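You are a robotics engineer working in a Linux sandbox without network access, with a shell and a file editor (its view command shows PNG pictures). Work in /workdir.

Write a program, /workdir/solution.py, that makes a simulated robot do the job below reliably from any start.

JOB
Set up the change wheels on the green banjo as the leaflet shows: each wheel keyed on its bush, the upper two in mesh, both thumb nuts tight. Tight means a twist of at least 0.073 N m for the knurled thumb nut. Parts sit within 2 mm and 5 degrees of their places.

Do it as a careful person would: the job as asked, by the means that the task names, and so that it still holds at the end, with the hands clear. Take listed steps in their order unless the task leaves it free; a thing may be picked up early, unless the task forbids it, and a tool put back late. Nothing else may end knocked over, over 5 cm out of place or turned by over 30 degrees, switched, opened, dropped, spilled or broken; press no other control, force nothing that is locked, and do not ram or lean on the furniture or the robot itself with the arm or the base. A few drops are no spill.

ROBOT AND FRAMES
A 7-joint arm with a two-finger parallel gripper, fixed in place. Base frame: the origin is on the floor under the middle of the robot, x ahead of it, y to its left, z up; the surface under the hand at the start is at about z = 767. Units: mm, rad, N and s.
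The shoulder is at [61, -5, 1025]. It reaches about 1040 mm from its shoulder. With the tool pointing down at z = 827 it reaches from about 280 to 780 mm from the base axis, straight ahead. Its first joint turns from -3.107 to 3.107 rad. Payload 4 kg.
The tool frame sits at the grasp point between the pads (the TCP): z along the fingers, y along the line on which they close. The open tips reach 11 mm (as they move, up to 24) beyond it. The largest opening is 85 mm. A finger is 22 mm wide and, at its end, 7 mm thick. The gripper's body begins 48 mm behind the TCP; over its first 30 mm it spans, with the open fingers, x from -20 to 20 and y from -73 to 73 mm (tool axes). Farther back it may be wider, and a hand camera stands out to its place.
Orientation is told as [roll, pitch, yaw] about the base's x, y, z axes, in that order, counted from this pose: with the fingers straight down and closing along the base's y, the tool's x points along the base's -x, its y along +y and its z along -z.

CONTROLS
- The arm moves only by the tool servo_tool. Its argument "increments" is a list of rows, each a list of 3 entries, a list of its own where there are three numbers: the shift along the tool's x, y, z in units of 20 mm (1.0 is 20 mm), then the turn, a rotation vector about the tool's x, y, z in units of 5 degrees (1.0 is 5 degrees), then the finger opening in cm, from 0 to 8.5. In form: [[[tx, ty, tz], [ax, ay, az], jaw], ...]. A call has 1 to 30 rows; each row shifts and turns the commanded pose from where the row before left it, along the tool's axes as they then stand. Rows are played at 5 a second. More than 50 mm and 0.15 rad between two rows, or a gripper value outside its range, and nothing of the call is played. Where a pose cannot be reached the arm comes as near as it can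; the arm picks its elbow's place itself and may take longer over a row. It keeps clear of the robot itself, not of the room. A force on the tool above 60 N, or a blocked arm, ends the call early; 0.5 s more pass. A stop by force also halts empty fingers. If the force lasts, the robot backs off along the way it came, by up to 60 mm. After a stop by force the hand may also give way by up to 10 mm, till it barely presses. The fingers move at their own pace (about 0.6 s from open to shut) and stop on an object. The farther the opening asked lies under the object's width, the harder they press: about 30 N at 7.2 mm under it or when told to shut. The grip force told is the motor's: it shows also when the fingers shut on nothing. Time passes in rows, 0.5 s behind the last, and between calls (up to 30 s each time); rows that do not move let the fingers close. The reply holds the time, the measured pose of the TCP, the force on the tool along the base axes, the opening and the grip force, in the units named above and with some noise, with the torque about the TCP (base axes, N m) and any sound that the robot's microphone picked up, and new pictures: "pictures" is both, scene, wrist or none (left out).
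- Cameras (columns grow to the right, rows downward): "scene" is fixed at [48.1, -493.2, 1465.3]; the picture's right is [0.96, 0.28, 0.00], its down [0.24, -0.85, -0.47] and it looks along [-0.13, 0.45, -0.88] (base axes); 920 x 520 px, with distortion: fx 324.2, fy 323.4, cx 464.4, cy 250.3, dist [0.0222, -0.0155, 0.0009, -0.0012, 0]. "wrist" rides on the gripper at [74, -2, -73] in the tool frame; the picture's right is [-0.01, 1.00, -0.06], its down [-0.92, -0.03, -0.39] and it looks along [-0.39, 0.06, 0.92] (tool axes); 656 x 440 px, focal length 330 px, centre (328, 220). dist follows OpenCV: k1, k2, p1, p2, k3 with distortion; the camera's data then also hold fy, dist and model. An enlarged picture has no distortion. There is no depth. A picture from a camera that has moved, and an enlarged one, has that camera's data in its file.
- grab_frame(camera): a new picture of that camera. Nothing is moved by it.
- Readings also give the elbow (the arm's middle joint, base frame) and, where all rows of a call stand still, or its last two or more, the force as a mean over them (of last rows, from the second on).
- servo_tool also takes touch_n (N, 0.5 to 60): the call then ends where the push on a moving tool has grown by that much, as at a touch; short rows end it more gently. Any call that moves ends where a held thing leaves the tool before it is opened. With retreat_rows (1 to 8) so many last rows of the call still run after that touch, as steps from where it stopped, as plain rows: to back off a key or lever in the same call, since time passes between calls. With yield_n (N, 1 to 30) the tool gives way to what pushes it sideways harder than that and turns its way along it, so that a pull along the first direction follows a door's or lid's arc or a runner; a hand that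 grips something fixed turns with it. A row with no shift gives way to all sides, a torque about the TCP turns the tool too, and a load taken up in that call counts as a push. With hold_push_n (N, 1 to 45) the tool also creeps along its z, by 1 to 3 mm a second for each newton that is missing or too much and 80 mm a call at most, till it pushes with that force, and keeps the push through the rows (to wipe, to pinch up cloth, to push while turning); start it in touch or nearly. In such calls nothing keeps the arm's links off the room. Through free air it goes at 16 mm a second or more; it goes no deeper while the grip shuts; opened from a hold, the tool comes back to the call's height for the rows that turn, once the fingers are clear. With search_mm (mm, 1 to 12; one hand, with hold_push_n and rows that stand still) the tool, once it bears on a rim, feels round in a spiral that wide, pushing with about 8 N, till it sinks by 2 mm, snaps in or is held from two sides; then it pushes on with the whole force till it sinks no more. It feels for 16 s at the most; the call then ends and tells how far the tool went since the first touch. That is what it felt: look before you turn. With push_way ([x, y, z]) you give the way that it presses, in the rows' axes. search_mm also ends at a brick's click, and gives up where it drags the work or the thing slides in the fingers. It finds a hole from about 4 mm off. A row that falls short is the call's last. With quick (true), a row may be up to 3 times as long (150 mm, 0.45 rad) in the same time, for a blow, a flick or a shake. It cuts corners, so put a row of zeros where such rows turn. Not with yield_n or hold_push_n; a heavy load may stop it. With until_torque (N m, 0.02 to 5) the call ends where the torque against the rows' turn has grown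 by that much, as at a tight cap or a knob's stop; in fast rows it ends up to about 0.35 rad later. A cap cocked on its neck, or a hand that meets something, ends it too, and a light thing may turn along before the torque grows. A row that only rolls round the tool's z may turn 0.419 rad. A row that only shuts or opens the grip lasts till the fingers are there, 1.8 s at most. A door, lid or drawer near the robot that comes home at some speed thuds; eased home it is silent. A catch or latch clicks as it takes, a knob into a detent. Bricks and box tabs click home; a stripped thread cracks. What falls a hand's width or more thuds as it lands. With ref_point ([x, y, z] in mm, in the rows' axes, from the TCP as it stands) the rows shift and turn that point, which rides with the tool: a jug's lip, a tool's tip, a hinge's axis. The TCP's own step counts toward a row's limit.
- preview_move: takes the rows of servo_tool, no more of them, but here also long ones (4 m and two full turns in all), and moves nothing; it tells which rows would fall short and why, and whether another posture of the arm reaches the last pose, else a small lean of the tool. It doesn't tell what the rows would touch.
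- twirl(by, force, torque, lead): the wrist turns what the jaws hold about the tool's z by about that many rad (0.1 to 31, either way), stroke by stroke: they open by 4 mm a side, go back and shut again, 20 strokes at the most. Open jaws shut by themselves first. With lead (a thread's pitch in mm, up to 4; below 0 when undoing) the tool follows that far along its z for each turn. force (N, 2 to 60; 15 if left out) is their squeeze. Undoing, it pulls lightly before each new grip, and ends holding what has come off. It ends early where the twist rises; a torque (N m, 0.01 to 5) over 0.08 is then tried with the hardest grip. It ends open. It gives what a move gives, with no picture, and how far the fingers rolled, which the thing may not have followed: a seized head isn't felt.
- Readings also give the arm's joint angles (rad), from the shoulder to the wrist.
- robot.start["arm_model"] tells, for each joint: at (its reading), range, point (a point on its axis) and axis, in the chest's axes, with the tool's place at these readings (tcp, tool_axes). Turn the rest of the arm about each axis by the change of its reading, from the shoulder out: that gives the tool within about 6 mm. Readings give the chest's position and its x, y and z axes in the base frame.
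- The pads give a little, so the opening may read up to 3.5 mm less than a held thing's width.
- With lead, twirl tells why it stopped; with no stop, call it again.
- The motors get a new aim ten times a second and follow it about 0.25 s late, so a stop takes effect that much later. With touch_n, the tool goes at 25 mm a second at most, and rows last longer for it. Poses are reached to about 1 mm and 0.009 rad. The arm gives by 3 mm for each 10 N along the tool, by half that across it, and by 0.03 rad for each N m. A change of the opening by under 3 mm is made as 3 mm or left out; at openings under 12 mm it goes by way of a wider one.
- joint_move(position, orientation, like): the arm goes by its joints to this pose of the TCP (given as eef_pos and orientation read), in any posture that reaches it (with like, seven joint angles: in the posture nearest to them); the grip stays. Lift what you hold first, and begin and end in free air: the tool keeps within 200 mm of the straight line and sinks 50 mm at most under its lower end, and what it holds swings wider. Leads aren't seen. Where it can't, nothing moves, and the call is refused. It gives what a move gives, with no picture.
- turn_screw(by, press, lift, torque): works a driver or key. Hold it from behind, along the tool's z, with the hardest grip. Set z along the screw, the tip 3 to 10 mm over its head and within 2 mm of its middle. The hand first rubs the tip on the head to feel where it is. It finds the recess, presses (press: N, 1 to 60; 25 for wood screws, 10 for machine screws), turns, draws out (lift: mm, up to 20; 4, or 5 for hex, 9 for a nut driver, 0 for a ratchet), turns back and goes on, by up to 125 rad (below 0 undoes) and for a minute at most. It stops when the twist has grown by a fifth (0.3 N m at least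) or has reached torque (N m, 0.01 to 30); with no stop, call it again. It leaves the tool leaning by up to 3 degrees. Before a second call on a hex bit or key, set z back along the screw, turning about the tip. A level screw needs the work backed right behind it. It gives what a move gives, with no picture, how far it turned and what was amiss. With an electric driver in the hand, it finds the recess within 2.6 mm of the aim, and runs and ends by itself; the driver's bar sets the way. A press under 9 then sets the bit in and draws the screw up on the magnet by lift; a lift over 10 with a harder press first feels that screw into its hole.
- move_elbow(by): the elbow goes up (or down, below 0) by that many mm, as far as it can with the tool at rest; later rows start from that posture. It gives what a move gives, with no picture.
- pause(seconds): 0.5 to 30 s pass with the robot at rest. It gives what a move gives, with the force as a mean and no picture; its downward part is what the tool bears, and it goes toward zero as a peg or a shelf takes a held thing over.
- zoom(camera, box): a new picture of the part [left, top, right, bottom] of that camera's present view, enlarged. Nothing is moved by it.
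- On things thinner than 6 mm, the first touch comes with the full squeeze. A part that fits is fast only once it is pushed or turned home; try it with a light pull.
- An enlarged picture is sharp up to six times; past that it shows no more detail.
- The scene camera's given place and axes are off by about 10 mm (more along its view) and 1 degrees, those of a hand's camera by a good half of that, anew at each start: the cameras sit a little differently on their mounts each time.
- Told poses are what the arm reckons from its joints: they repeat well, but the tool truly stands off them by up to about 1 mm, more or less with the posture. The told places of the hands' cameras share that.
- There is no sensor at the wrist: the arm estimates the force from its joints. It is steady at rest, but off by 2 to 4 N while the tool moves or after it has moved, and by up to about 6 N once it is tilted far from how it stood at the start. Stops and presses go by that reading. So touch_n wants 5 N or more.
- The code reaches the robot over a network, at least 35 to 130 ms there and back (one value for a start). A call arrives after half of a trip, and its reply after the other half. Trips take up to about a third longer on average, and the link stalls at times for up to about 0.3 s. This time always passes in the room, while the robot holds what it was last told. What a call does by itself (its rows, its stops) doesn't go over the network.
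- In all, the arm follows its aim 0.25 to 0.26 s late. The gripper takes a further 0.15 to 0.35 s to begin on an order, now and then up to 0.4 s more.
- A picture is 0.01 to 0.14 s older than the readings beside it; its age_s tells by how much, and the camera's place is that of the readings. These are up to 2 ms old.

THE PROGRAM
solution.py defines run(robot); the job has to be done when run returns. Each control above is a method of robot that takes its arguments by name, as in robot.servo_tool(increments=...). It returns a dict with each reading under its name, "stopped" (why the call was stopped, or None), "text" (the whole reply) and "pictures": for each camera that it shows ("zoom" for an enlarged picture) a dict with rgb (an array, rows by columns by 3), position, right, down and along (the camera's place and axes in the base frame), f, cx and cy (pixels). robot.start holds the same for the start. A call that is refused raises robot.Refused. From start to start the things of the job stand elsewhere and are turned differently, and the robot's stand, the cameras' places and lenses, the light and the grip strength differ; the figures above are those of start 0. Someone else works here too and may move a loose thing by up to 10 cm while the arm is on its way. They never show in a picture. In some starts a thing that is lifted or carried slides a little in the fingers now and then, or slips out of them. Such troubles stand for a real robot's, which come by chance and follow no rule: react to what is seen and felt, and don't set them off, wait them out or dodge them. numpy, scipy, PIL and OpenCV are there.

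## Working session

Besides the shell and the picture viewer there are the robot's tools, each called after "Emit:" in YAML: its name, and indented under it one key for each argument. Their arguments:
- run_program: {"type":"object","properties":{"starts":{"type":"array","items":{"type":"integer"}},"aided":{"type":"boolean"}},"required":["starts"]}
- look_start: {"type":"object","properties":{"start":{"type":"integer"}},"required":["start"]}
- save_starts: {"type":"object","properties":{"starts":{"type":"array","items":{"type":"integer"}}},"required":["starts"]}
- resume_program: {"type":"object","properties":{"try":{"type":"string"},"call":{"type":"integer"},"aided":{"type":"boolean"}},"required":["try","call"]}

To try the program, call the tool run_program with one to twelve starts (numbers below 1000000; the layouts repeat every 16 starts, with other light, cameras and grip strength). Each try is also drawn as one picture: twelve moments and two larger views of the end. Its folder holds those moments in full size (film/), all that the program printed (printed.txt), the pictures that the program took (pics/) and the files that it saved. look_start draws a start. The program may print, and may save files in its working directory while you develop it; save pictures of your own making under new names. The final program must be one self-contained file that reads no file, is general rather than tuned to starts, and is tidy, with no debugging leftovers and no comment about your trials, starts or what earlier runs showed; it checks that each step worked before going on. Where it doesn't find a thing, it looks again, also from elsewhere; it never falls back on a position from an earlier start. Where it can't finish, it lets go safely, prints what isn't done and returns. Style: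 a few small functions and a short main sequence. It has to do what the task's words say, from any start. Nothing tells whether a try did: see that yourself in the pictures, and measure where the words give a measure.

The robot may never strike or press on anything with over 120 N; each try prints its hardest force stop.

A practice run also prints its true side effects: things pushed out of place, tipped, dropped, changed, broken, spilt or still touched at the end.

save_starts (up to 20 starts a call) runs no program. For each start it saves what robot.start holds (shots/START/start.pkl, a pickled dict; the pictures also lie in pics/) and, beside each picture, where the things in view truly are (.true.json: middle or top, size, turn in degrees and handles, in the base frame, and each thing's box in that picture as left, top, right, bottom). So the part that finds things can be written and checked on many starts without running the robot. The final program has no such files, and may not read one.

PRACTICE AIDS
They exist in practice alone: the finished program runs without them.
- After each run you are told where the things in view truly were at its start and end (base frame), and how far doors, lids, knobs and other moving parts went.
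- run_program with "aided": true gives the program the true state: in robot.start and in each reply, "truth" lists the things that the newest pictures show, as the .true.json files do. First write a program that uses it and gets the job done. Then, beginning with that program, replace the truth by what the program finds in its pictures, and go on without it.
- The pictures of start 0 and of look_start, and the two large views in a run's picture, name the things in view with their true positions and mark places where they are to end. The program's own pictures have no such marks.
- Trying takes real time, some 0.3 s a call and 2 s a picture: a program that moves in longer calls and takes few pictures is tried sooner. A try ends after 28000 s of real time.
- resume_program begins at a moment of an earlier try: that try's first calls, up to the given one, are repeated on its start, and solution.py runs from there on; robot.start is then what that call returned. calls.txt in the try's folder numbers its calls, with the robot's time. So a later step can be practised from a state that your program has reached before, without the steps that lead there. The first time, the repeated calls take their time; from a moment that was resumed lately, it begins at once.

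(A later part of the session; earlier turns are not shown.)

View /workdir/my/a.png

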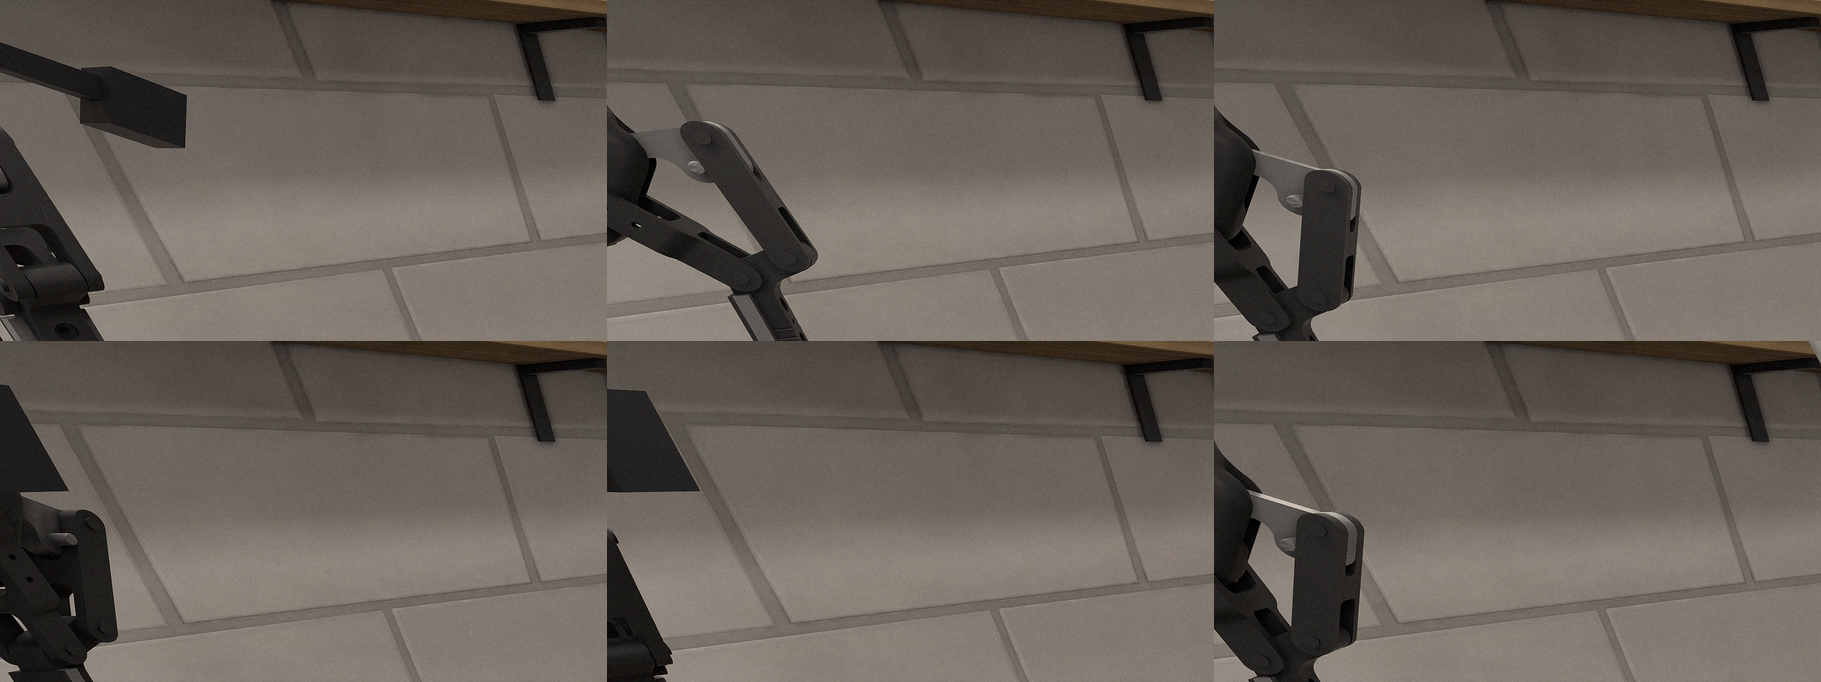

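```bash
cd /workdir; cat > collect.py <<'E'
import numpy as np, cv2, pickle
from scipy.spatial.transform import Rotation
TAU=2*np.pi
FINGERS_DOWN=np.diag([-1.,1.,-1.]); UP=np.array([0,0,1.])
def turn(v): return Rotation.from_rotvec(v).as_matrix()
def rotvec(R): return Rotation.from_matrix(R).as_rotvec()
def frame(yaw,lean=0.): return Rotation.from_euler('ZY',[yaw,lean]).as_matrix()@FINGERS_DOWN
def yaw_of(R): return np.arctan2(-R[0,1],R[1,1])
def bearing(p): return np.arctan2(p[1],p[0]-60)
def heading(a): return np.array([np.cos(a),np.sin(a),0])
def polar(b,r,z): return np.array([60,0,z])+r*heading(b)
class Hand:
    def __init__(s,robot):
        s.robot=robot; s.jaw=85; s.read(robot.start); s.aim=s.pos,s.axes
    def read(s,o):
        s.o=o; s.pos=np.array(o['eef_pos'],float); s.axes=Rotation.from_euler('xyz',o['orientation']).as_matrix()@FINGERS_DOWN
    def move(s,p1,R1,rest=3):
        p0,R0=s.aim; y0,y1=yaw_of(R0),yaw_of(R1)
        spin=(y1-bearing(p1))%TAU-(y0-bearing(p0))%TAU+bearing(p1)-bearing(p0)
        tilt=rotvec((turn(spin*UP)@R0).T@R1)
        n=int(max(np.linalg.norm(p1-p0)/45,(abs(spin)+np.linalg.norm(tilt))/.145))+1
        Rs=[turn(spin*k/n*UP)@R0@turn(tilt*k/n) for k in range(n+1)]
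        rows=[[(a.T@(p1-p0)/n/20).tolist(),(np.degrees(rotvec(a.T@b))/5).tolist(),s.jaw/10] for a,b in zip(Rs,Rs[1:])]+[[[0,0,0],[0,0,0],s.jaw/10]]*rest
        for i in range(0,len(rows),30):
            s.read(s.robot.servo_tool(increments=rows[i:i+30]))
            if s.o['stopped'] or 'reach' in s.o['text']: print(s.o['text'].split('chest axes')[0][-200:],s.o['stopped'])
        s.aim=p1,R1
def run(robot):
    h=Hand(robot); D=[]; T={}
    def rec(tag,o,**k):
        for t in o.get('truth') or []:
            if not any(t['name']==u['name'] and np.linalg.norm(np.subtract(t['centre'],u['centre']))<12 for u in T.values()): T[len(T)]=t
        c=list(o['pictures'].values())[-1]
        D.append(dict({a:b for a,b in c.items() if a!='rgb'},tag=tag,pos=h.pos,axes=h.axes,**k)); return c
    def wide(tag,**k): return rec(tag,robot.grab_frame(camera='wrist'),**k)
    def zoom(tag,c,P,mm,**k):
        d=np.array(P)-c['position']; z=d@c['along']; u=c['cx']+c['f']*(d@c['right'])/z; v=c['cy']+c['f']*(d@c['down'])/z
        hh=min(220,mm*c['f']/z/2); w=hh*656/440; u=np.clip(u,w,656-w); v=np.clip(v,hh,440-hh)
        rec(tag,robot.zoom(camera='wrist',box=[int(u-w),int(v-hh),int(u+w),int(v+hh)]),**k)
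    rec('start',robot.start)
    b=bearing(h.pos); z=h.pos[2]
    h.read(robot.joint_move(position=polar(b,400,z).tolist(),orientation=[0,0,b+.5],like=[b,.4,0,1.6,0,1.1,-2.6])); h.aim=polar(b,400,z),frame(b+.5)
    for phi in np.linspace(.4,TAU-.4,6):
        h.move(polar(b,460,z),frame(b+phi)); wide('spin')
    B=[t for t in T.values() if 'banjo' in t['name']][0]; table=B['foot_top_z'][0]
    C=np.array(B['centre'])+18*heading(np.radians(B['yaw'])); C[2]=table; b=bearing(C)
    for phi,zz in zip(np.linspace(TAU-.5,.5,5),(110,150,110,150,110)):
        h.move(C+zz*UP+25*heading(b+phi),frame(b+phi),5); zoom('studs',wide('low'),C+30*UP,85)
    for r,offs in ((470,np.linspace(-.75,.75,7)),(610,np.linspace(.66,-.66,8))):
        for k,o in enumerate(offs):
            h.move(polar(b+o,r+25*(-1)**k,table+175),frame(b+o+1.3,.15)); wide('survey')
    h.move(polar(b,480,table+300),frame(b+.3,-.6)); c=wide('leaf')
    L=[t for t in T.values() if 'leaflet' in t['name']][0]
    zoom('leafz',c,L['centre'],330); zoom('leafz2',c,np.array(L['centre'])+[0,0,40],280)
    for t in sorted(T.values(),key=lambda t:bearing(t['centre'])):
        if not any(k in t['name'] for k in ('tooth','keyed','knurled')): continue
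        P=np.array(t['centre']); b=bearing(P); r=np.hypot(P[0]-60,P[1])
        p=P+70*UP+20*heading(b+.4); p-=heading(b)*max(0,r+20-700)
        h.move(p,frame(b+.4),4); zoom('part',wide('partw',thing=t),P,t['size'][0]+30,thing=t)
    pickle.dump((D,list(T.values())),open('D.pkl','wb'))
E
cp collect.py solution.py
```

```text
(no output)
```

Emit:
run_program:
  starts: [32,1,18,3,4,5,6,7]
  aided: true

```text
start 32: the program ran to its end; ended at 93 s after 92 calls; force stops 0; side effects: none; picture: runs/009_start32/film.png
truly, at the start (base frame, mm): gear banjo middle [567.0, 85.0, 796.0], turned 26.0 degrees; keyed bush middle [703.0, -272.0, 779.0], turned -142.0 degrees; keyed bush middle [570.0, -135.0, 791.0], turned -37.0 degrees; thirty tooth wheel middle [500.0, 313.0, 784.0], turned 10.0 degrees; twenty-four tooth wheel middle [592.0, -85.0, 784.0], turned -163.0 degrees; twenty tooth wheel middle [705.0, 186.0, 784.0], turned 58.0 degrees; thirty-six tooth wheel middle [704.0, 324.0, 784.0], turned -30.0 degrees; knurled thumb nut middle [611.0, -203.0, 787.0], turned 1.0 degrees; knurled thumb nut middle [615.0, -285.0, 779.0], turned 12.0 degrees; bush and nut board middle [652.0, -156.0, 777.0], turned -76.0 degrees; thirty-three tooth wheel middle [721.0, -139.0, 784.0], turned -70.0 degrees; twenty-seven tooth wheel middle [554.0, 223.0, 784.0], turned -72.0 degrees
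truly, at the end (base frame, mm): gear banjo middle [567.0, 85.0, 796.0], turned 26.0 degrees; keyed bush middle [703.0, -272.0, 779.0], turned -142.0 degrees; keyed bush middle [570.0, -135.0, 791.0], turned -37.0 degrees; thirty tooth wheel middle [500.0, 313.0, 784.0], turned 10.0 degrees; twenty-four tooth wheel middle [592.0, -85.0, 784.0], turned -163.0 degrees; thirty-six tooth wheel middle [704.0, 324.0, 784.0], turned -30.0 degrees; knurled thumb nut middle [611.0, -203.0, 787.0], turned 1.0 degrees; knurled thumb nut middle [615.0, -285.0, 779.0], turned 12.0 degrees; change wheel board middle [597.0, 276.0, 776.0], turned -86.0 degrees; twenty-seven tooth wheel middle [554.0, 223.0, 784.0], turned -72.0 degrees

start 1: the program ran to its end; ended at 106 s after 92 calls; force stops 0; side effects: none; picture: runs/009_start1/film.png
truly, at the start (base frame, mm): gear banjo middle [543.0, 146.0, 717.0], turned 14.0 degrees; keyed bush middle [550.0, -31.0, 713.0], turned 57.0 degrees; keyed bush middle [547.0, -104.0, 713.0], turned -93.0 degrees; thirty tooth wheel middle [562.0, 405.0, 707.0], turned 167.0 degrees; twenty-four tooth wheel middle [625.0, -115.0, 707.0], turned -122.0 degrees; twenty tooth wheel middle [622.0, 329.0, 707.0], turned 24.0 degrees; thirty-six tooth wheel middle [636.0, 401.0, 707.0], turned 83.0 degrees; knurled thumb nut middle [728.0, -4.0, 710.0], turned -179.0 degrees; knurled thumb nut middle [565.0, -156.0, 710.0], turned 95.0 degrees; twenty-seven tooth wheel middle [517.0, 281.0, 707.0], turned -77.0 degrees; change wheel board middle [562.0, 326.0, 699.0], turned -91.0 degrees
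truly, at the end (base frame, mm): gear banjo middle [543.0, 146.0, 717.0], turned 14.0 degrees; keyed bush middle [547.0, -104.0, 713.0], turned -93.0 degrees; thirty tooth wheel middle [562.0, 405.0, 707.0], turned 167.0 degrees; twenty-four tooth wheel middle [625.0, -115.0, 707.0], turned -122.0 degrees; twenty tooth wheel middle [622.0, 329.0, 707.0], turned 24.0 degrees; thirty-six tooth wheel middle [636.0, 401.0, 707.0], turned 83.0 degrees; knurled thumb nut middle [728.0, -4.0, 710.0], turned -179.0 degrees; knurled thumb nut middle [565.0, -156.0, 710.0], turned 95.0 degrees; change wheel board middle [562.0, 326.0, 699.0], turned -91.0 degrees; twenty-seven tooth wheel middle [517.0, 281.0, 707.0], turned -77.0 degrees; change wheel train leaflet middle [870.0, 83.0, 815.0], turned -83.0 degrees

start 18: the program ran to its end; ended at 105 s after 92 calls; force stops 0; side effects: none; picture: runs/009_start18/film.png
truly, at the start (base frame, mm): gear banjo middle [526.0, -356.0, 725.0], turned 134.0 degrees; keyed bush middle [375.0, -451.0, 721.0], turned -74.0 degrees; keyed bush middle [382.0, -524.0, 721.0], turned 45.0 degrees; thirty tooth wheel middle [639.0, -99.0, 714.0], turned 136.0 degrees; twenty-four tooth wheel middle [448.0, -437.0, 714.0], turned -151.0 degrees; twenty tooth wheel middle [702.0, -226.0, 714.0], turned 137.0 degrees; thirty-six tooth wheel middle [704.0, -94.0, 712.0], turned 54.0 degrees; knurled thumb nut middle [523.0, -477.0, 706.0], turned -69.0 degrees; knurled thumb nut middle [295.0, -563.0, 706.0], turned -66.0 degrees; twenty-seven tooth wheel middle [606.0, -206.0, 714.0], turned -111.0 degrees; change wheel board middle [668.0, -193.0, 707.0], turned -125.0 degrees
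truly, at the end (base frame, mm): gear banjo middle [526.0, -356.0, 725.0], turned 134.0 degrees; keyed bush middle [375.0, -451.0, 721.0], turned -74.0 degrees; keyed bush middle [382.0, -524.0, 721.0], turned 45.0 degrees; thirty tooth wheel middle [639.0, -99.0, 714.0], turned 136.0 degrees; twenty-four tooth wheel middle [448.0, -437.0, 714.0], turned -151.0 degrees; twenty tooth wheel middle [702.0, -226.0, 714.0], turned 137.0 degrees; thirty-six tooth wheel middle [788.0, -107.0, 703.0], turned -11.0 degrees; knurled thumb nut middle [523.0, -477.0, 706.0], turned -69.0 degrees; knurled thumb nut middle [295.0, -563.0, 706.0], turned -66.0 degrees; change wheel board middle [668.0, -193.0, 707.0], turned -125.0 degrees; twenty-seven tooth wheel middle [606.0, -206.0, 714.0], turned -111.0 degrees; change wheel train leaflet middle [776.0, -470.0, 826.0], turned -131.0 degrees; engine cylinder middle [659.0, -93.0, 402.0], turned -138.0 degrees; cylinder parts board middle [659.0, -160.0, 381.0], turned -138.0 degrees; engine piston middle [590.0, -147.0, 389.0], turned -138.0 degrees

start 3: the program ran to its end; ended at 96 s after 92 calls; force stops 0; side effects: none; picture: runs/009_start3/film.png
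truly, at the start (base frame, mm): gear banjo middle [543.0, 107.0, 724.0], turned -176.0 degrees; keyed bush middle [521.0, 11.0, 720.0], turned 33.0 degrees; keyed bush middle [681.0, -8.0, 720.0], turned -40.0 degrees; thirty tooth wheel middle [501.0, 381.0, 714.0], turned 40.0 degrees; twenty-four tooth wheel middle [567.0, -96.0, 714.0], turned -84.0 degrees; twenty tooth wheel middle [588.0, 370.0, 714.0], turned -170.0 degrees; thirty-six tooth wheel middle [627.0, 383.0, 714.0], turned -180.0 degrees; knurled thumb nut middle [667.0, -126.0, 717.0], turned 101.0 degrees; knurled thumb nut middle [496.0, -106.0, 717.0], turned 120.0 degrees; bush and nut board middle [596.0, -58.0, 707.0], turned -98.0 degrees; thirty-three tooth wheel middle [659.0, -68.0, 714.0], turned -92.0 degrees
truly, at the end (base frame, mm): gear banjo middle [543.0, 107.0, 724.0], turned -176.0 degrees; keyed bush middle [531.0, -36.0, 720.0], turned 28.0 degrees; keyed bush middle [681.0, -8.0, 720.0], turned -40.0 degrees; thirty tooth wheel middle [501.0, 381.0, 714.0], turned 40.0 degrees; twenty-four tooth wheel middle [567.0, -96.0, 714.0], turned -84.0 degrees; twenty tooth wheel middle [588.0, 370.0, 714.0], turned -170.0 degrees; thirty-six tooth wheel middle [627.0, 383.0, 714.0], turned -180.0 degrees; knurled thumb nut middle [667.0, -126.0, 717.0], turned 101.0 degrees; knurled thumb nut middle [496.0, -106.0, 717.0], turned 120.0 degrees; change wheel board middle [560.0, 301.0, 706.0], turned -81.0 degrees; twenty-seven tooth wheel middle [525.0, 250.0, 714.0], turned -67.0 degrees; change wheel train leaflet middle [828.0, 111.0, 825.0], turned -83.0 degrees

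start 4: the program ran to its end; ended at 96 s after 92 calls; force stops 0; side effects: none; picture: runs/009_start4/film.png
truly, at the start (base frame, mm): gear banjo middle [487.0, -483.0, 705.0], turned -37.0 degrees; keyed bush middle [419.0, -605.0, 690.0], turned -92.0 degrees; keyed bush middle [273.0, -736.0, 701.0], turned 143.0 degrees; thirty tooth wheel middle [639.0, -245.0, 691.0], turned 108.0 degrees; twenty-four tooth wheel middle [379.0, -594.0, 695.0], turned -126.0 degrees; twenty tooth wheel middle [573.0, -297.0, 695.0], turned 136.0 degrees; thirty-six tooth wheel middle [682.0, -315.0, 695.0], turned -175.0 degrees; knurled thumb nut middle [261.0, -675.0, 698.0], turned 175.0 degrees; knurled thumb nut middle [289.0, -597.0, 698.0], turned -175.0 degrees; bush and nut board middle [305.0, -629.0, 688.0], turned -155.0 degrees; thirty-three tooth wheel middle [332.0, -686.0, 695.0], turned -149.0 degrees; twenty-seven tooth wheel middle [553.0, -366.0, 695.0], turned -114.0 degrees
truly, at the end (base frame, mm): gear banjo middle [487.0, -483.0, 705.0], turned -37.0 degrees; keyed bush middle [419.0, -605.0, 690.0], turned -92.0 degrees; keyed bush middle [273.0, -736.0, 701.0], turned 143.0 degrees; thirty tooth wheel middle [639.0, -245.0, 691.0], turned 108.0 degrees; twenty-four tooth wheel middle [379.0, -594.0, 695.0], turned -126.0 degrees; twenty tooth wheel middle [573.0, -297.0, 695.0], turned 136.0 degrees; thirty-six tooth wheel middle [682.0, -315.0, 695.0], turned -175.0 degrees; knurled thumb nut middle [261.0, -675.0, 698.0], turned 175.0 degrees; knurled thumb nut middle [289.0, -597.0, 698.0], turned -175.0 degrees; change wheel board middle [613.0, -357.0, 688.0], turned -128.0 degrees; twenty-seven tooth wheel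 middle [553.0, -366.0, 695.0], turned -114.0 degrees; change wheel train leaflet middle [598.0, -688.0, 803.0], turned -138.0 degrees

start 5: the program ran to its end; ended at 105 s after 92 calls; force stops 0; side effects: none; picture: runs/009_start5/film.png
truly, at the start (base frame, mm): gear banjo middle [550.0, -100.0, 801.0], turned -6.0 degrees; keyed bush middle [666.0, -362.0, 797.0], turned -65.0 degrees; keyed bush middle [528.0, -390.0, 797.0], turned -127.0 degrees; thirty tooth wheel middle [653.0, 233.0, 790.0], turned -154.0 degrees; twenty-four tooth wheel middle [653.0, -185.0, 790.0], turned 135.0 degrees; twenty tooth wheel middle [682.0, 43.0, 790.0], turned -130.0 degrees; thirty-six tooth wheel middle [721.0, 178.0, 790.0], turned 159.0 degrees; knurled thumb nut middle [640.0, -415.0, 780.0], turned 64.0 degrees; knurled thumb nut middle [626.0, -382.0, 793.0], turned -82.0 degrees; twenty-seven tooth wheel middle [562.0, 92.0, 790.0], turned -86.0 degrees; change wheel board middle [617.0, 134.0, 781.0], turned -100.0 degrees; bush and nut board middle [580.0, -307.0, 782.0], turned -73.0 degrees
truly, at the end (base frame, mm): gear banjo middle [550.0, -100.0, 801.0], turned -6.0 degrees; keyed bush middle [666.0, -362.0, 797.0], turned -65.0 degrees; keyed bush middle [528.0, -390.0, 797.0], turned -127.0 degrees; thirty tooth wheel middle [653.0, 233.0, 790.0], turned -154.0 degrees; twenty-four tooth wheel middle [653.0, -185.0, 790.0], turned 135.0 degrees; twenty tooth wheel middle [682.0, 43.0, 790.0], turned -130.0 degrees; thirty-six tooth wheel middle [721.0, 178.0, 790.0], turned 159.0 degrees; knurled thumb nut middle [640.0, -415.0, 780.0], turned 64.0 degrees; knurled thumb nut middle [626.0, -382.0, 793.0], turned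 -82.0 degrees; change wheel board middle [617.0, 134.0, 781.0], turned -100.0 degrees; twenty-seven tooth wheel middle [562.0, 92.0, 790.0], turned -86.0 degrees; change wheel train leaflet middle [857.0, -157.0, 906.0], turned -93.0 degrees

start 6: the program ran to its end; ended at 95 s after 92 calls; force stops 0; side effects: none; picture: runs/009_start6/film.png
truly, at the start (base frame, mm): gear banjo middle [397.0, -508.0, 712.0], turned -59.0 degrees; keyed bush middle [206.0, -706.0, 708.0], turned -37.0 degrees; keyed bush middle [114.0, -682.0, 708.0], turned -132.0 degrees; thirty tooth wheel middle [510.0, -354.0, 701.0], turned -53.0 degrees; twenty-four tooth wheel middle [151.0, -617.0, 701.0], turned 79.0 degrees; twenty tooth wheel middle [501.0, -457.0, 701.0], turned -33.0 degrees; thirty-six tooth wheel middle [630.0, -374.0, 701.0], turned 10.0 degrees; knurled thumb nut middle [214.0, -744.0, 704.0], turned -127.0 degrees; knurled thumb nut middle [225.0, -579.0, 704.0], turned 154.0 degrees; bush and nut board middle [216.0, -650.0, 694.0], turned -126.0 degrees; thirty-three tooth wheel middle [269.0, -689.0, 701.0], turned -120.0 degrees
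truly, at the end (base frame, mm): gear banjo middle [397.0, -508.0, 712.0], turned -59.0 degrees; keyed bush middle [206.0, -706.0, 708.0], turned -37.0 degrees; keyed bush middle [114.0, -682.0, 708.0], turned -132.0 degrees; thirty tooth wheel middle [510.0, -354.0, 701.0], turned -53.0 degrees; twenty-four tooth wheel middle [151.0, -617.0, 701.0], turned 79.0 degrees; twenty tooth wheel middle [501.0, -457.0, 701.0], turned -33.0 degrees; thirty-six tooth wheel middle [630.0, -374.0, 701.0], turned 10.0 degrees; knurled thumb nut middle [214.0, -744.0, 704.0], turned -127.0 degrees; knurled thumb nut middle [225.0, -579.0, 704.0], turned 154.0 degrees; change wheel board middle [528.0, -383.0, 694.0], turned -129.0 degrees; twenty-seven tooth wheel middle [466.0, -391.0, 701.0], turned -115.0 degrees; change wheel train leaflet middle [624.0, -653.0, 819.0], turned -138.0 degrees

start 7: the program ran to its end; ended at 94 s after 92 calls; force stops 0; side effects: none; picture: runs/009_start7/film.png
truly, at the start (base frame, mm): gear banjo middle [461.0, -407.0, 818.0], turned 127.0 degrees; keyed bush middle [326.0, -534.0, 814.0], turned -83.0 degrees; keyed bush middle [266.0, -490.0, 814.0], turned -146.0 degrees; thirty tooth wheel middle [645.0, -321.0, 807.0], turned -65.0 degrees; twenty-four tooth wheel middle [373.0, -557.0, 807.0], turned 73.0 degrees; twenty tooth wheel middle [670.0, -411.0, 807.0], turned -69.0 degrees; thirty-six tooth wheel middle [731.0, -236.0, 807.0], turned -123.0 degrees; knurled thumb nut middle [436.0, -586.0, 810.0], turned 83.0 degrees; knurled thumb nut middle [226.0, -709.0, 801.0], turned 138.0 degrees
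truly, at the end (base frame, mm): gear banjo middle [461.0, -407.0, 818.0], turned 127.0 degrees; thirty tooth wheel middle [645.0, -321.0, 807.0], turned -65.0 degrees; twenty tooth wheel middle [670.0, -411.0, 807.0], turned -69.0 degrees; thirty-six tooth wheel middle [731.0, -236.0, 807.0], turned -123.0 degrees; change wheel board middle [644.0, -296.0, 798.0], turned -154.0 degrees; twenty-seven tooth wheel middle [577.0, -276.0, 807.0], turned -140.0 degrees
```

Emit:
run_program:
  starts: [8,9,10,11,12,13,14,15,48]
  aided: true

```text
start 8: the program ran to its end; ended at 95 s after 92 calls; force stops 0; side effects: none; picture: runs/010_start8/film.png
truly, at the start (base frame, mm): gear banjo middle [524.0, -88.0, 742.0], turned 4.0 degrees; keyed bush middle [502.0, -437.0, 738.0], turned -157.0 degrees; keyed bush middle [493.0, -399.0, 738.0], turned 147.0 degrees; thirty tooth wheel middle [504.0, 118.0, 731.0], turned -5.0 degrees; twenty-four tooth wheel middle [534.0, -260.0, 731.0], turned 73.0 degrees; twenty tooth wheel middle [655.0, -4.0, 731.0], turned 129.0 degrees; thirty-six tooth wheel middle [630.0, 159.0, 731.0], turned -41.0 degrees; knurled thumb nut middle [624.0, -257.0, 734.0], turned -117.0 degrees; knurled thumb nut middle [528.0, -335.0, 734.0], turned 59.0 degrees; bush and nut board middle [558.0, -344.0, 724.0], turned -78.0 degrees; thirty-three tooth wheel middle [622.0, -331.0, 731.0], turned -72.0 degrees; twenty-seven tooth wheel middle [534.0, 21.0, 731.0], turned -77.0 degrees; change wheel train leaflet middle [829.0, -124.0, 850.0], turned -98.0 degrees; change wheel board middle [578.0, 66.0, 723.0], turned -91.0 degrees
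truly, at the end (base frame, mm): gear banjo middle [524.0, -88.0, 742.0], turned 4.0 degrees; keyed bush middle [502.0, -437.0, 738.0], turned -157.0 degrees; keyed bush middle [493.0, -399.0, 738.0], turned 147.0 degrees; thirty tooth wheel middle [504.0, 118.0, 731.0], turned -5.0 degrees; twenty-four tooth wheel middle [534.0, -260.0, 731.0], turned 73.0 degrees; twenty tooth wheel middle [655.0, -4.0, 731.0], turned 129.0 degrees; thirty-six tooth wheel middle [630.0, 159.0, 731.0], turned -41.0 degrees; knurled thumb nut middle [624.0, -257.0, 734.0], turned -117.0 degrees; knurled thumb nut middle [528.0, -335.0, 734.0], turned 59.0 degrees; change wheel board middle [578.0, 66.0, 723.0], turned -91.0 degrees; twenty-seven tooth wheel middle [534.0, 21.0, 731.0], turned -77.0 degrees; change wheel train leaflet middle [829.0, -124.0, 850.0], turned -98.0 degrees

start 9: the program ran to its end; ended at 92 s after 92 calls; force stops 0; side effects: none; picture: runs/010_start9/film.png
truly, at the start (base frame, mm): gear banjo middle [540.0, 70.0, 731.0], turned 10.0 degrees; keyed bush middle [508.0, -130.0, 727.0], turned -163.0 degrees; keyed bush middle [541.0, -265.0, 727.0], turned -72.0 degrees; thirty tooth wheel middle [592.0, 355.0, 716.0], turned -177.0 degrees; twenty-four tooth wheel middle [582.0, -124.0, 720.0], turned 47.0 degrees; twenty tooth wheel middle [524.0, 262.0, 720.0], turned 159.0 degrees; thirty-six tooth wheel middle [669.0, 324.0, 720.0], turned 166.0 degrees; knurled thumb nut middle [620.0, -281.0, 723.0], turned -51.0 degrees; knurled thumb nut middle [646.0, -108.0, 723.0], turned -54.0 degrees; bush and nut board middle [610.0, -201.0, 713.0], turned -84.0 degrees
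truly, at the end (base frame, mm): gear banjo middle [540.0, 70.0, 731.0], turned 10.0 degrees; keyed bush middle [508.0, -130.0, 727.0], turned -163.0 degrees; keyed bush middle [541.0, -265.0, 727.0], turned -72.0 degrees; thirty tooth wheel middle [592.0, 355.0, 716.0], turned -177.0 degrees; twenty-four tooth wheel middle [582.0, -124.0, 720.0], turned 47.0 degrees; twenty tooth wheel middle [524.0, 262.0, 720.0], turned 159.0 degrees; thirty-six tooth wheel middle [669.0, 324.0, 720.0], turned 166.0 degrees; knurled thumb nut middle [620.0, -281.0, 723.0], turned -51.0 degrees; knurled thumb nut middle [646.0, -108.0, 723.0], turned -54.0 degrees; change wheel board middle [609.0, 245.0, 713.0], turned -92.0 degrees; twenty-seven tooth wheel middle [564.0, 199.0, 720.0], turned -78.0 degrees

start 10: the program ran to its end; ended at 92 s after 92 calls; force stops 0; side effects: none; picture: runs/010_start10/film.png
truly, at the start (base frame, mm): gear banjo middle [472.0, -398.0, 802.0], turned -157.0 degrees; keyed bush middle [438.0, -557.0, 797.0], turned 62.0 degrees; keyed bush middle [235.0, -590.0, 797.0], turned -16.0 degrees; thirty tooth wheel middle [672.0, -137.0, 790.0], turned -147.0 degrees; twenty-four tooth wheel middle [269.0, -535.0, 790.0], turned -13.0 degrees; twenty tooth wheel middle [715.0, -320.0, 790.0], turned -48.0 degrees; thirty-six tooth wheel middle [758.0, -202.0, 790.0], turned -45.0 degrees; knurled thumb nut middle [284.0, -670.0, 794.0], turned 62.0 degrees; knurled thumb nut middle [455.0, -592.0, 794.0], turned 110.0 degrees; twenty-seven tooth wheel middle [602.0, -257.0, 790.0], turned -120.0 degrees; change wheel board middle [670.0, -253.0, 782.0], turned -134.0 degrees
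truly, at the end (base frame, mm): gear banjo middle [472.0, -398.0, 802.0], turned -157.0 degrees; keyed bush middle [438.0, -557.0, 797.0], turned 62.0 degrees; keyed bush middle [235.0, -590.0, 797.0], turned -16.0 degrees; thirty tooth wheel middle [672.0, -137.0, 790.0], turned -147.0 degrees; twenty-four tooth wheel middle [269.0, -535.0, 790.0], turned -13.0 degrees; twenty tooth wheel middle [715.0, -320.0, 790.0], turned -48.0 degrees; thirty-six tooth wheel middle [758.0, -202.0, 790.0], turned -45.0 degrees; knurled thumb nut middle [284.0, -670.0, 794.0], turned 62.0 degrees; knurled thumb nut middle [455.0, -592.0, 794.0], turned 110.0 degrees; change wheel board middle [670.0, -253.0, 782.0], turned -134.0 degrees; twenty-seven tooth wheel middle [602.0, -257.0, 790.0], turned -120.0 degrees; change wheel train leaflet middle [744.0, -560.0, 920.0], turned -134.0 degrees

start 11: the program ran to its end; ended at 92 s after 92 calls; force stops 0; side effects: none; picture: runs/010_start11/film.png
truly, at the start (base frame, mm): gear banjo middle [451.0, -446.0, 735.0], turned -25.0 degrees; keyed bush middle [303.0, -529.0, 731.0], turned 31.0 degrees; keyed bush middle [330.0, -501.0, 731.0], turned -129.0 degrees; thirty tooth wheel middle [666.0, -272.0, 725.0], turned -179.0 degrees; twenty-four tooth wheel middle [402.0, -551.0, 725.0], turned 68.0 degrees; twenty tooth wheel middle [673.0, -398.0, 725.0], turned 175.0 degrees; thirty-six tooth wheel middle [754.0, -310.0, 725.0], turned -141.0 degrees; knurled thumb nut middle [471.0, -595.0, 728.0], turned -14.0 degrees; knurled thumb nut middle [337.0, -604.0, 728.0], turned 144.0 degrees; bush and nut board middle [364.0, -614.0, 718.0], turned -116.0 degrees
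truly, at the end (base frame, mm): gear banjo middle [451.0, -446.0, 735.0], turned -25.0 degrees; keyed bush middle [303.0, -529.0, 731.0], turned 31.0 degrees; keyed bush middle [330.0, -501.0, 731.0], turned -129.0 degrees; thirty tooth wheel middle [666.0, -272.0, 725.0], turned -179.0 degrees; twenty-four tooth wheel middle [402.0, -551.0, 725.0], turned 68.0 degrees; twenty tooth wheel middle [673.0, -398.0, 725.0], turned 175.0 degrees; thirty-six tooth wheel middle [754.0, -310.0, 725.0], turned -141.0 degrees; knurled thumb nut middle [471.0, -595.0, 728.0], turned -14.0 degrees; knurled thumb nut middle [371.0, -635.0, 728.0], turned 134.0 degrees; change wheel board middle [652.0, -300.0, 717.0], turned -122.0 degrees; twenty-seven tooth wheel middle [591.0, -317.0, 725.0], turned -108.0 degrees; change wheel train leaflet middle [749.0, -563.0, 839.0], turned -127.0 degrees; cylinder parts board middle [662.0, -231.0, 385.0], turned -174.0 degrees

start 12: the program ran to its end; ended at 104 s after 92 calls; force stops 0; side effects: none; picture: runs/010_start12/film.png
truly, at the start (base frame, mm): gear banjo middle [444.0, -271.0, 686.0], turned -12.0 degrees; keyed bush middle [364.0, -549.0, 682.0], turned 146.0 degrees; keyed bush middle [297.0, -428.0, 682.0], turned -58.0 degrees; thirty tooth wheel middle [606.0, -65.0, 676.0], turned -151.0 degrees; twenty-four tooth wheel middle [360.0, -461.0, 676.0], turned -35.0 degrees; twenty tooth wheel middle [594.0, -190.0, 676.0], turned 110.0 degrees; thirty-six tooth wheel middle [669.0, -217.0, 676.0], turned -107.0 degrees; knurled thumb nut middle [295.0, -540.0, 679.0], turned 135.0 degrees; knurled thumb nut middle [396.0, -360.0, 667.0], turned 15.0 degrees; twenty-seven tooth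 wheel middle [574.0, -134.0, 676.0], turned -126.0 degrees; change wheel board middle [637.0, -137.0, 668.0], turned -140.0 degrees
truly, at the end (base frame, mm): gear banjo middle [444.0, -271.0, 686.0], turned -12.0 degrees; keyed bush middle [364.0, -549.0, 682.0], turned 146.0 degrees; keyed bush middle [297.0, -428.0, 682.0], turned -58.0 degrees; thirty tooth wheel middle [606.0, -65.0, 676.0], turned -151.0 degrees; twenty-four tooth wheel middle [360.0, -461.0, 676.0], turned -35.0 degrees; twenty tooth wheel middle [594.0, -190.0, 676.0], turned 110.0 degrees; thirty-six tooth wheel middle [669.0, -217.0, 676.0], turned -107.0 degrees; knurled thumb nut middle [295.0, -540.0, 679.0], turned 135.0 degrees; knurled thumb nut middle [396.0, -360.0, 667.0], turned 15.0 degrees; change wheel board middle [637.0, -137.0, 668.0], turned -140.0 degrees; twenty-seven tooth wheel middle [574.0, -134.0, 676.0], turned -126.0 degrees; change wheel train leaflet middle [714.0, -472.0, 782.0], turned -133.0 degrees

start 13: the program ran to its end; ended at 94 s after 92 calls; force stops 0; side effects: none; picture: runs/010_start13/film.png
truly, at the start (base frame, mm): gear banjo middle [328.0, -445.0, 677.0], turned -5.0 degrees; keyed bush middle [229.0, -623.0, 673.0], turned -33.0 degrees; keyed bush middle [174.0, -538.0, 673.0], turned 77.0 degrees; thirty tooth wheel middle [470.0, -172.0, 666.0], turned 94.0 degrees; twenty-four tooth wheel middle [279.0, -554.0, 666.0], turned -72.0 degrees; twenty tooth wheel middle [497.0, -334.0, 666.0], turned 73.0 degrees; thirty-six tooth wheel middle [601.0, -278.0, 666.0], turned -108.0 degrees; knurled thumb nut middle [204.0, -719.0, 658.0], turned 124.0 degrees; knurled thumb nut middle [146.0, -639.0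, 669.0], turned 37.0 degrees; twenty-seven tooth wheel middle [445.0, -296.0, 666.0], turned -104.0 degrees; change wheel board middle [503.0, -277.0, 659.0], turned -118.0 degrees; change wheel train leaflet middle [523.0, -627.0, 776.0], turned -129.0 degrees; thirty-three tooth wheel middle [279.0, -632.0, 666.0], turned -113.0 degrees
truly, at the end (base frame, mm): gear banjo middle [328.0, -445.0, 677.0], turned -5.0 degrees; keyed bush middle [229.0, -623.0, 673.0], turned -33.0 degrees; keyed bush middle [174.0, -538.0, 673.0], turned 77.0 degrees; thirty tooth wheel middle [470.0, -172.0, 666.0], turned 94.0 degrees; twenty-four tooth wheel middle [279.0, -554.0, 666.0], turned -72.0 degrees; twenty tooth wheel middle [497.0, -334.0, 666.0], turned 73.0 degrees; thirty-six tooth wheel middle [601.0, -278.0, 666.0], turned -108.0 degrees; knurled thumb nut middle [204.0, -719.0, 658.0], turned 124.0 degrees; knurled thumb nut middle [146.0, -639.0, 669.0], turned 37.0 degrees; change wheel board middle [503.0, -277.0, 659.0], turned -118.0 degrees; twenty-seven tooth wheel middle [445.0, -296.0, 666.0], turned -104.0 degrees; change wheel train leaflet middle [523.0, -627.0, 776.0], turned -129.0 degrees

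start 14: the program ran to its end; ended at 96 s after 92 calls; force stops 0; side effects: none; picture: runs/010_start14/film.png
truly, at the start (base frame, mm): gear banjo middle [475.0, -329.0, 681.0], turned -95.0 degrees; keyed bush middle [326.0, -531.0, 678.0], turned -66.0 degrees; keyed bush middle [350.0, -503.0, 678.0], turned 113.0 degrees; thirty tooth wheel middle [609.0, -131.0, 671.0], turned 127.0 degrees; twenty-four tooth wheel middle [451.0, -487.0, 671.0], turned 176.0 degrees; twenty tooth wheel middle [617.0, -233.0, 671.0], turned -158.0 degrees; thirty-six tooth wheel middle [704.0, -213.0, 671.0], turned 5.0 degrees; knurled thumb nut middle [325.0, -593.0, 674.0], turned 89.0 degrees; knurled thumb nut middle [486.0, -513.0, 674.0], turned -37.0 degrees; bush and nut board middle [373.0, -518.0, 664.0], turned -137.0 degrees; thirty-three tooth wheel middle [416.0, -565.0, 671.0], turned -131.0 degrees
truly, at the end (base frame, mm): gear banjo middle [475.0, -329.0, 681.0], turned -95.0 degrees; keyed bush middle [326.0, -531.0, 678.0], turned -66.0 degrees; keyed bush middle [350.0, -503.0, 678.0], turned 113.0 degrees; thirty tooth wheel middle [609.0, -131.0, 671.0], turned 127.0 degrees; twenty-four tooth wheel middle [451.0, -487.0, 671.0], turned 176.0 degrees; twenty tooth wheel middle [617.0, -233.0, 671.0], turned -158.0 degrees; thirty-six tooth wheel middle [704.0, -213.0, 671.0], turned 5.0 degrees; knurled thumb nut middle [325.0, -593.0, 674.0], turned 89.0 degrees; knurled thumb nut middle [486.0, -513.0, 674.0], turned -37.0 degrees; change wheel board middle [620.0, -191.0, 664.0], turned -123.0 degrees; twenty-seven tooth wheel middle [561.0, -206.0, 671.0], turned -109.0 degrees; change wheel train leaflet middle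 [674.0, -514.0, 778.0], turned -131.0 degrees

start 15: the program ran to its end; ended at 110 s after 92 calls; force stops 0; side effects: none; picture: runs/010_start15/film.png
truly, at the start (base frame, mm): gear banjo middle [537.0, 112.0, 714.0], turned 178.0 degrees; keyed bush middle [547.0, 1.0, 698.0], turned 19.0 degrees; keyed bush middle [513.0, -77.0, 710.0], turned -174.0 degrees; thirty tooth wheel middle [534.0, 390.0, 703.0], turned 66.0 degrees; twenty-four tooth wheel middle [633.0, -2.0, 703.0], turned 178.0 degrees; twenty tooth wheel middle [478.0, 372.0, 703.0], turned -114.0 degrees; thirty-six tooth wheel middle [640.0, 380.0, 703.0], turned -2.0 degrees; knurled thumb nut middle [600.0, -76.0, 706.0], turned -124.0 degrees; knurled thumb nut middle [672.0, 7.0, 706.0], turned 142.0 degrees; bush and nut board middle [609.0, -94.0, 696.0], turned -79.0 degrees; thirty-three tooth wheel middle [672.0, -81.0, 703.0], turned -73.0 degrees; twenty-seven tooth wheel middle [515.0, 277.0, 703.0], turned -74.0 degrees; change wheel train leaflet middle [834.0, 54.0, 805.0], turned -88.0 degrees; change wheel board middle [556.0, 324.0, 696.0], turned -88.0 degrees
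truly, at the end (base frame, mm): gear banjo middle [537.0, 112.0, 714.0], turned 178.0 degrees; keyed bush middle [547.0, 1.0, 698.0], turned 19.0 degrees; keyed bush middle [538.0, -94.0, 710.0], turned -178.0 degrees; thirty tooth wheel middle [534.0, 390.0, 703.0], turned 66.0 degrees; twenty-four tooth wheel middle [633.0, -2.0, 703.0], turned 178.0 degrees; twenty tooth wheel middle [478.0, 372.0, 703.0], turned -114.0 degrees; thirty-six tooth wheel middle [640.0, 380.0, 703.0], turned -2.0 degrees; knurled thumb nut middle [600.0, -76.0, 706.0], turned -124.0 degrees; knurled thumb nut middle [672.0, 7.0, 706.0], turned 142.0 degrees; change wheel board middle [556.0, 324.0, 696.0], turned -88.0 degrees; twenty-seven tooth wheel middle [515.0, 277.0, 703.0], turned -74.0 degrees

start 48: the program ran to its end; ended at 107 s after 92 calls; force stops 0; side effects: none; picture: runs/010_start48/film.png
truly, at the start (base frame, mm): gear banjo middle [567.0, 85.0, 796.0], turned 26.0 degrees; keyed bush middle [703.0, -272.0, 779.0], turned -142.0 degrees; keyed bush middle [570.0, -135.0, 791.0], turned -37.0 degrees; thirty tooth wheel middle [500.0, 313.0, 784.0], turned 10.0 degrees; twenty-four tooth wheel middle [592.0, -85.0, 784.0], turned -163.0 degrees; twenty tooth wheel middle [705.0, 186.0, 784.0], turned 58.0 degrees; thirty-six tooth wheel middle [704.0, 324.0, 784.0], turned -30.0 degrees; knurled thumb nut middle [611.0, -203.0, 787.0], turned 1.0 degrees; knurled thumb nut middle [620.0, -303.0, 775.0], turned -46.0 degrees; bush and nut board middle [652.0, -156.0, 777.0], turned -76.0 degrees; twenty-seven tooth wheel middle [554.0, 224.0, 784.0], turned -72.0 degrees; thirty-three tooth wheel middle [721.0, -139.0, 784.0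], turned -70.0 degrees; change wheel board middle [597.0, 276.0, 776.0], turned -86.0 degrees
truly, at the end (base frame, mm): gear banjo middle [567.0, 85.0, 796.0], turned 26.0 degrees; keyed bush middle [703.0, -272.0, 779.0], turned -142.0 degrees; keyed bush middle [570.0, -135.0, 791.0], turned -37.0 degrees; thirty tooth wheel middle [500.0, 313.0, 784.0], turned 10.0 degrees; twenty-four tooth wheel middle [592.0, -85.0, 784.0], turned -163.0 degrees; thirty-six tooth wheel middle [704.0, 324.0, 784.0], turned -30.0 degrees; knurled thumb nut middle [611.0, -203.0, 787.0], turned 1.0 degrees; knurled thumb nut middle [620.0, -303.0, 775.0], turned -46.0 degrees; change wheel board middle [597.0, 276.0, 776.0], turned -86.0 degrees; twenty-seven tooth wheel middle [554.0, 224.0, 784.0], turned -72.0 degrees
```

```bash
cd /workdir; cat > data.py <<'E'
import pickle,glob,cv2,os,re
STARTS=[32,1,18,3,4,5,6,7,8,9,10,11,12,13,14,15,48]
def load(s,tags=None):
    R=[r for r in glob.glob(f'runs/009_start{s}')+glob.glob(f'runs/010_start{s}')][0]
    D,T=pickle.load(open(R+'/D.pkl','rb'))
    F=sorted(f for f in glob.glob(R+'/pics/*.png') if 'scene' not in f)
    assert len(F)==len(D),(len(F),len(D))
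    out=[]
    for d,f in zip(D,F):
        if tags is None or d['tag'] in tags: d['rgb']=cv2.imread(f)[...,::-1].copy(); out.append(d)
    return out,T
E
python3 -c "
from data import *
import numpy as np
Z=[cv2.resize(load(s,['leafz'])[0][0]['rgb'][::-1,::-1],(328,220),interpolation=cv2.INTER_AREA) for s in STARTS[:16]]
cv2.imwrite('my/a.png',np.vstack([np.hstack(Z[i:i+4]) for i in range(0,16,4)])[...,::-1])
"
```

```text
(no output)
```

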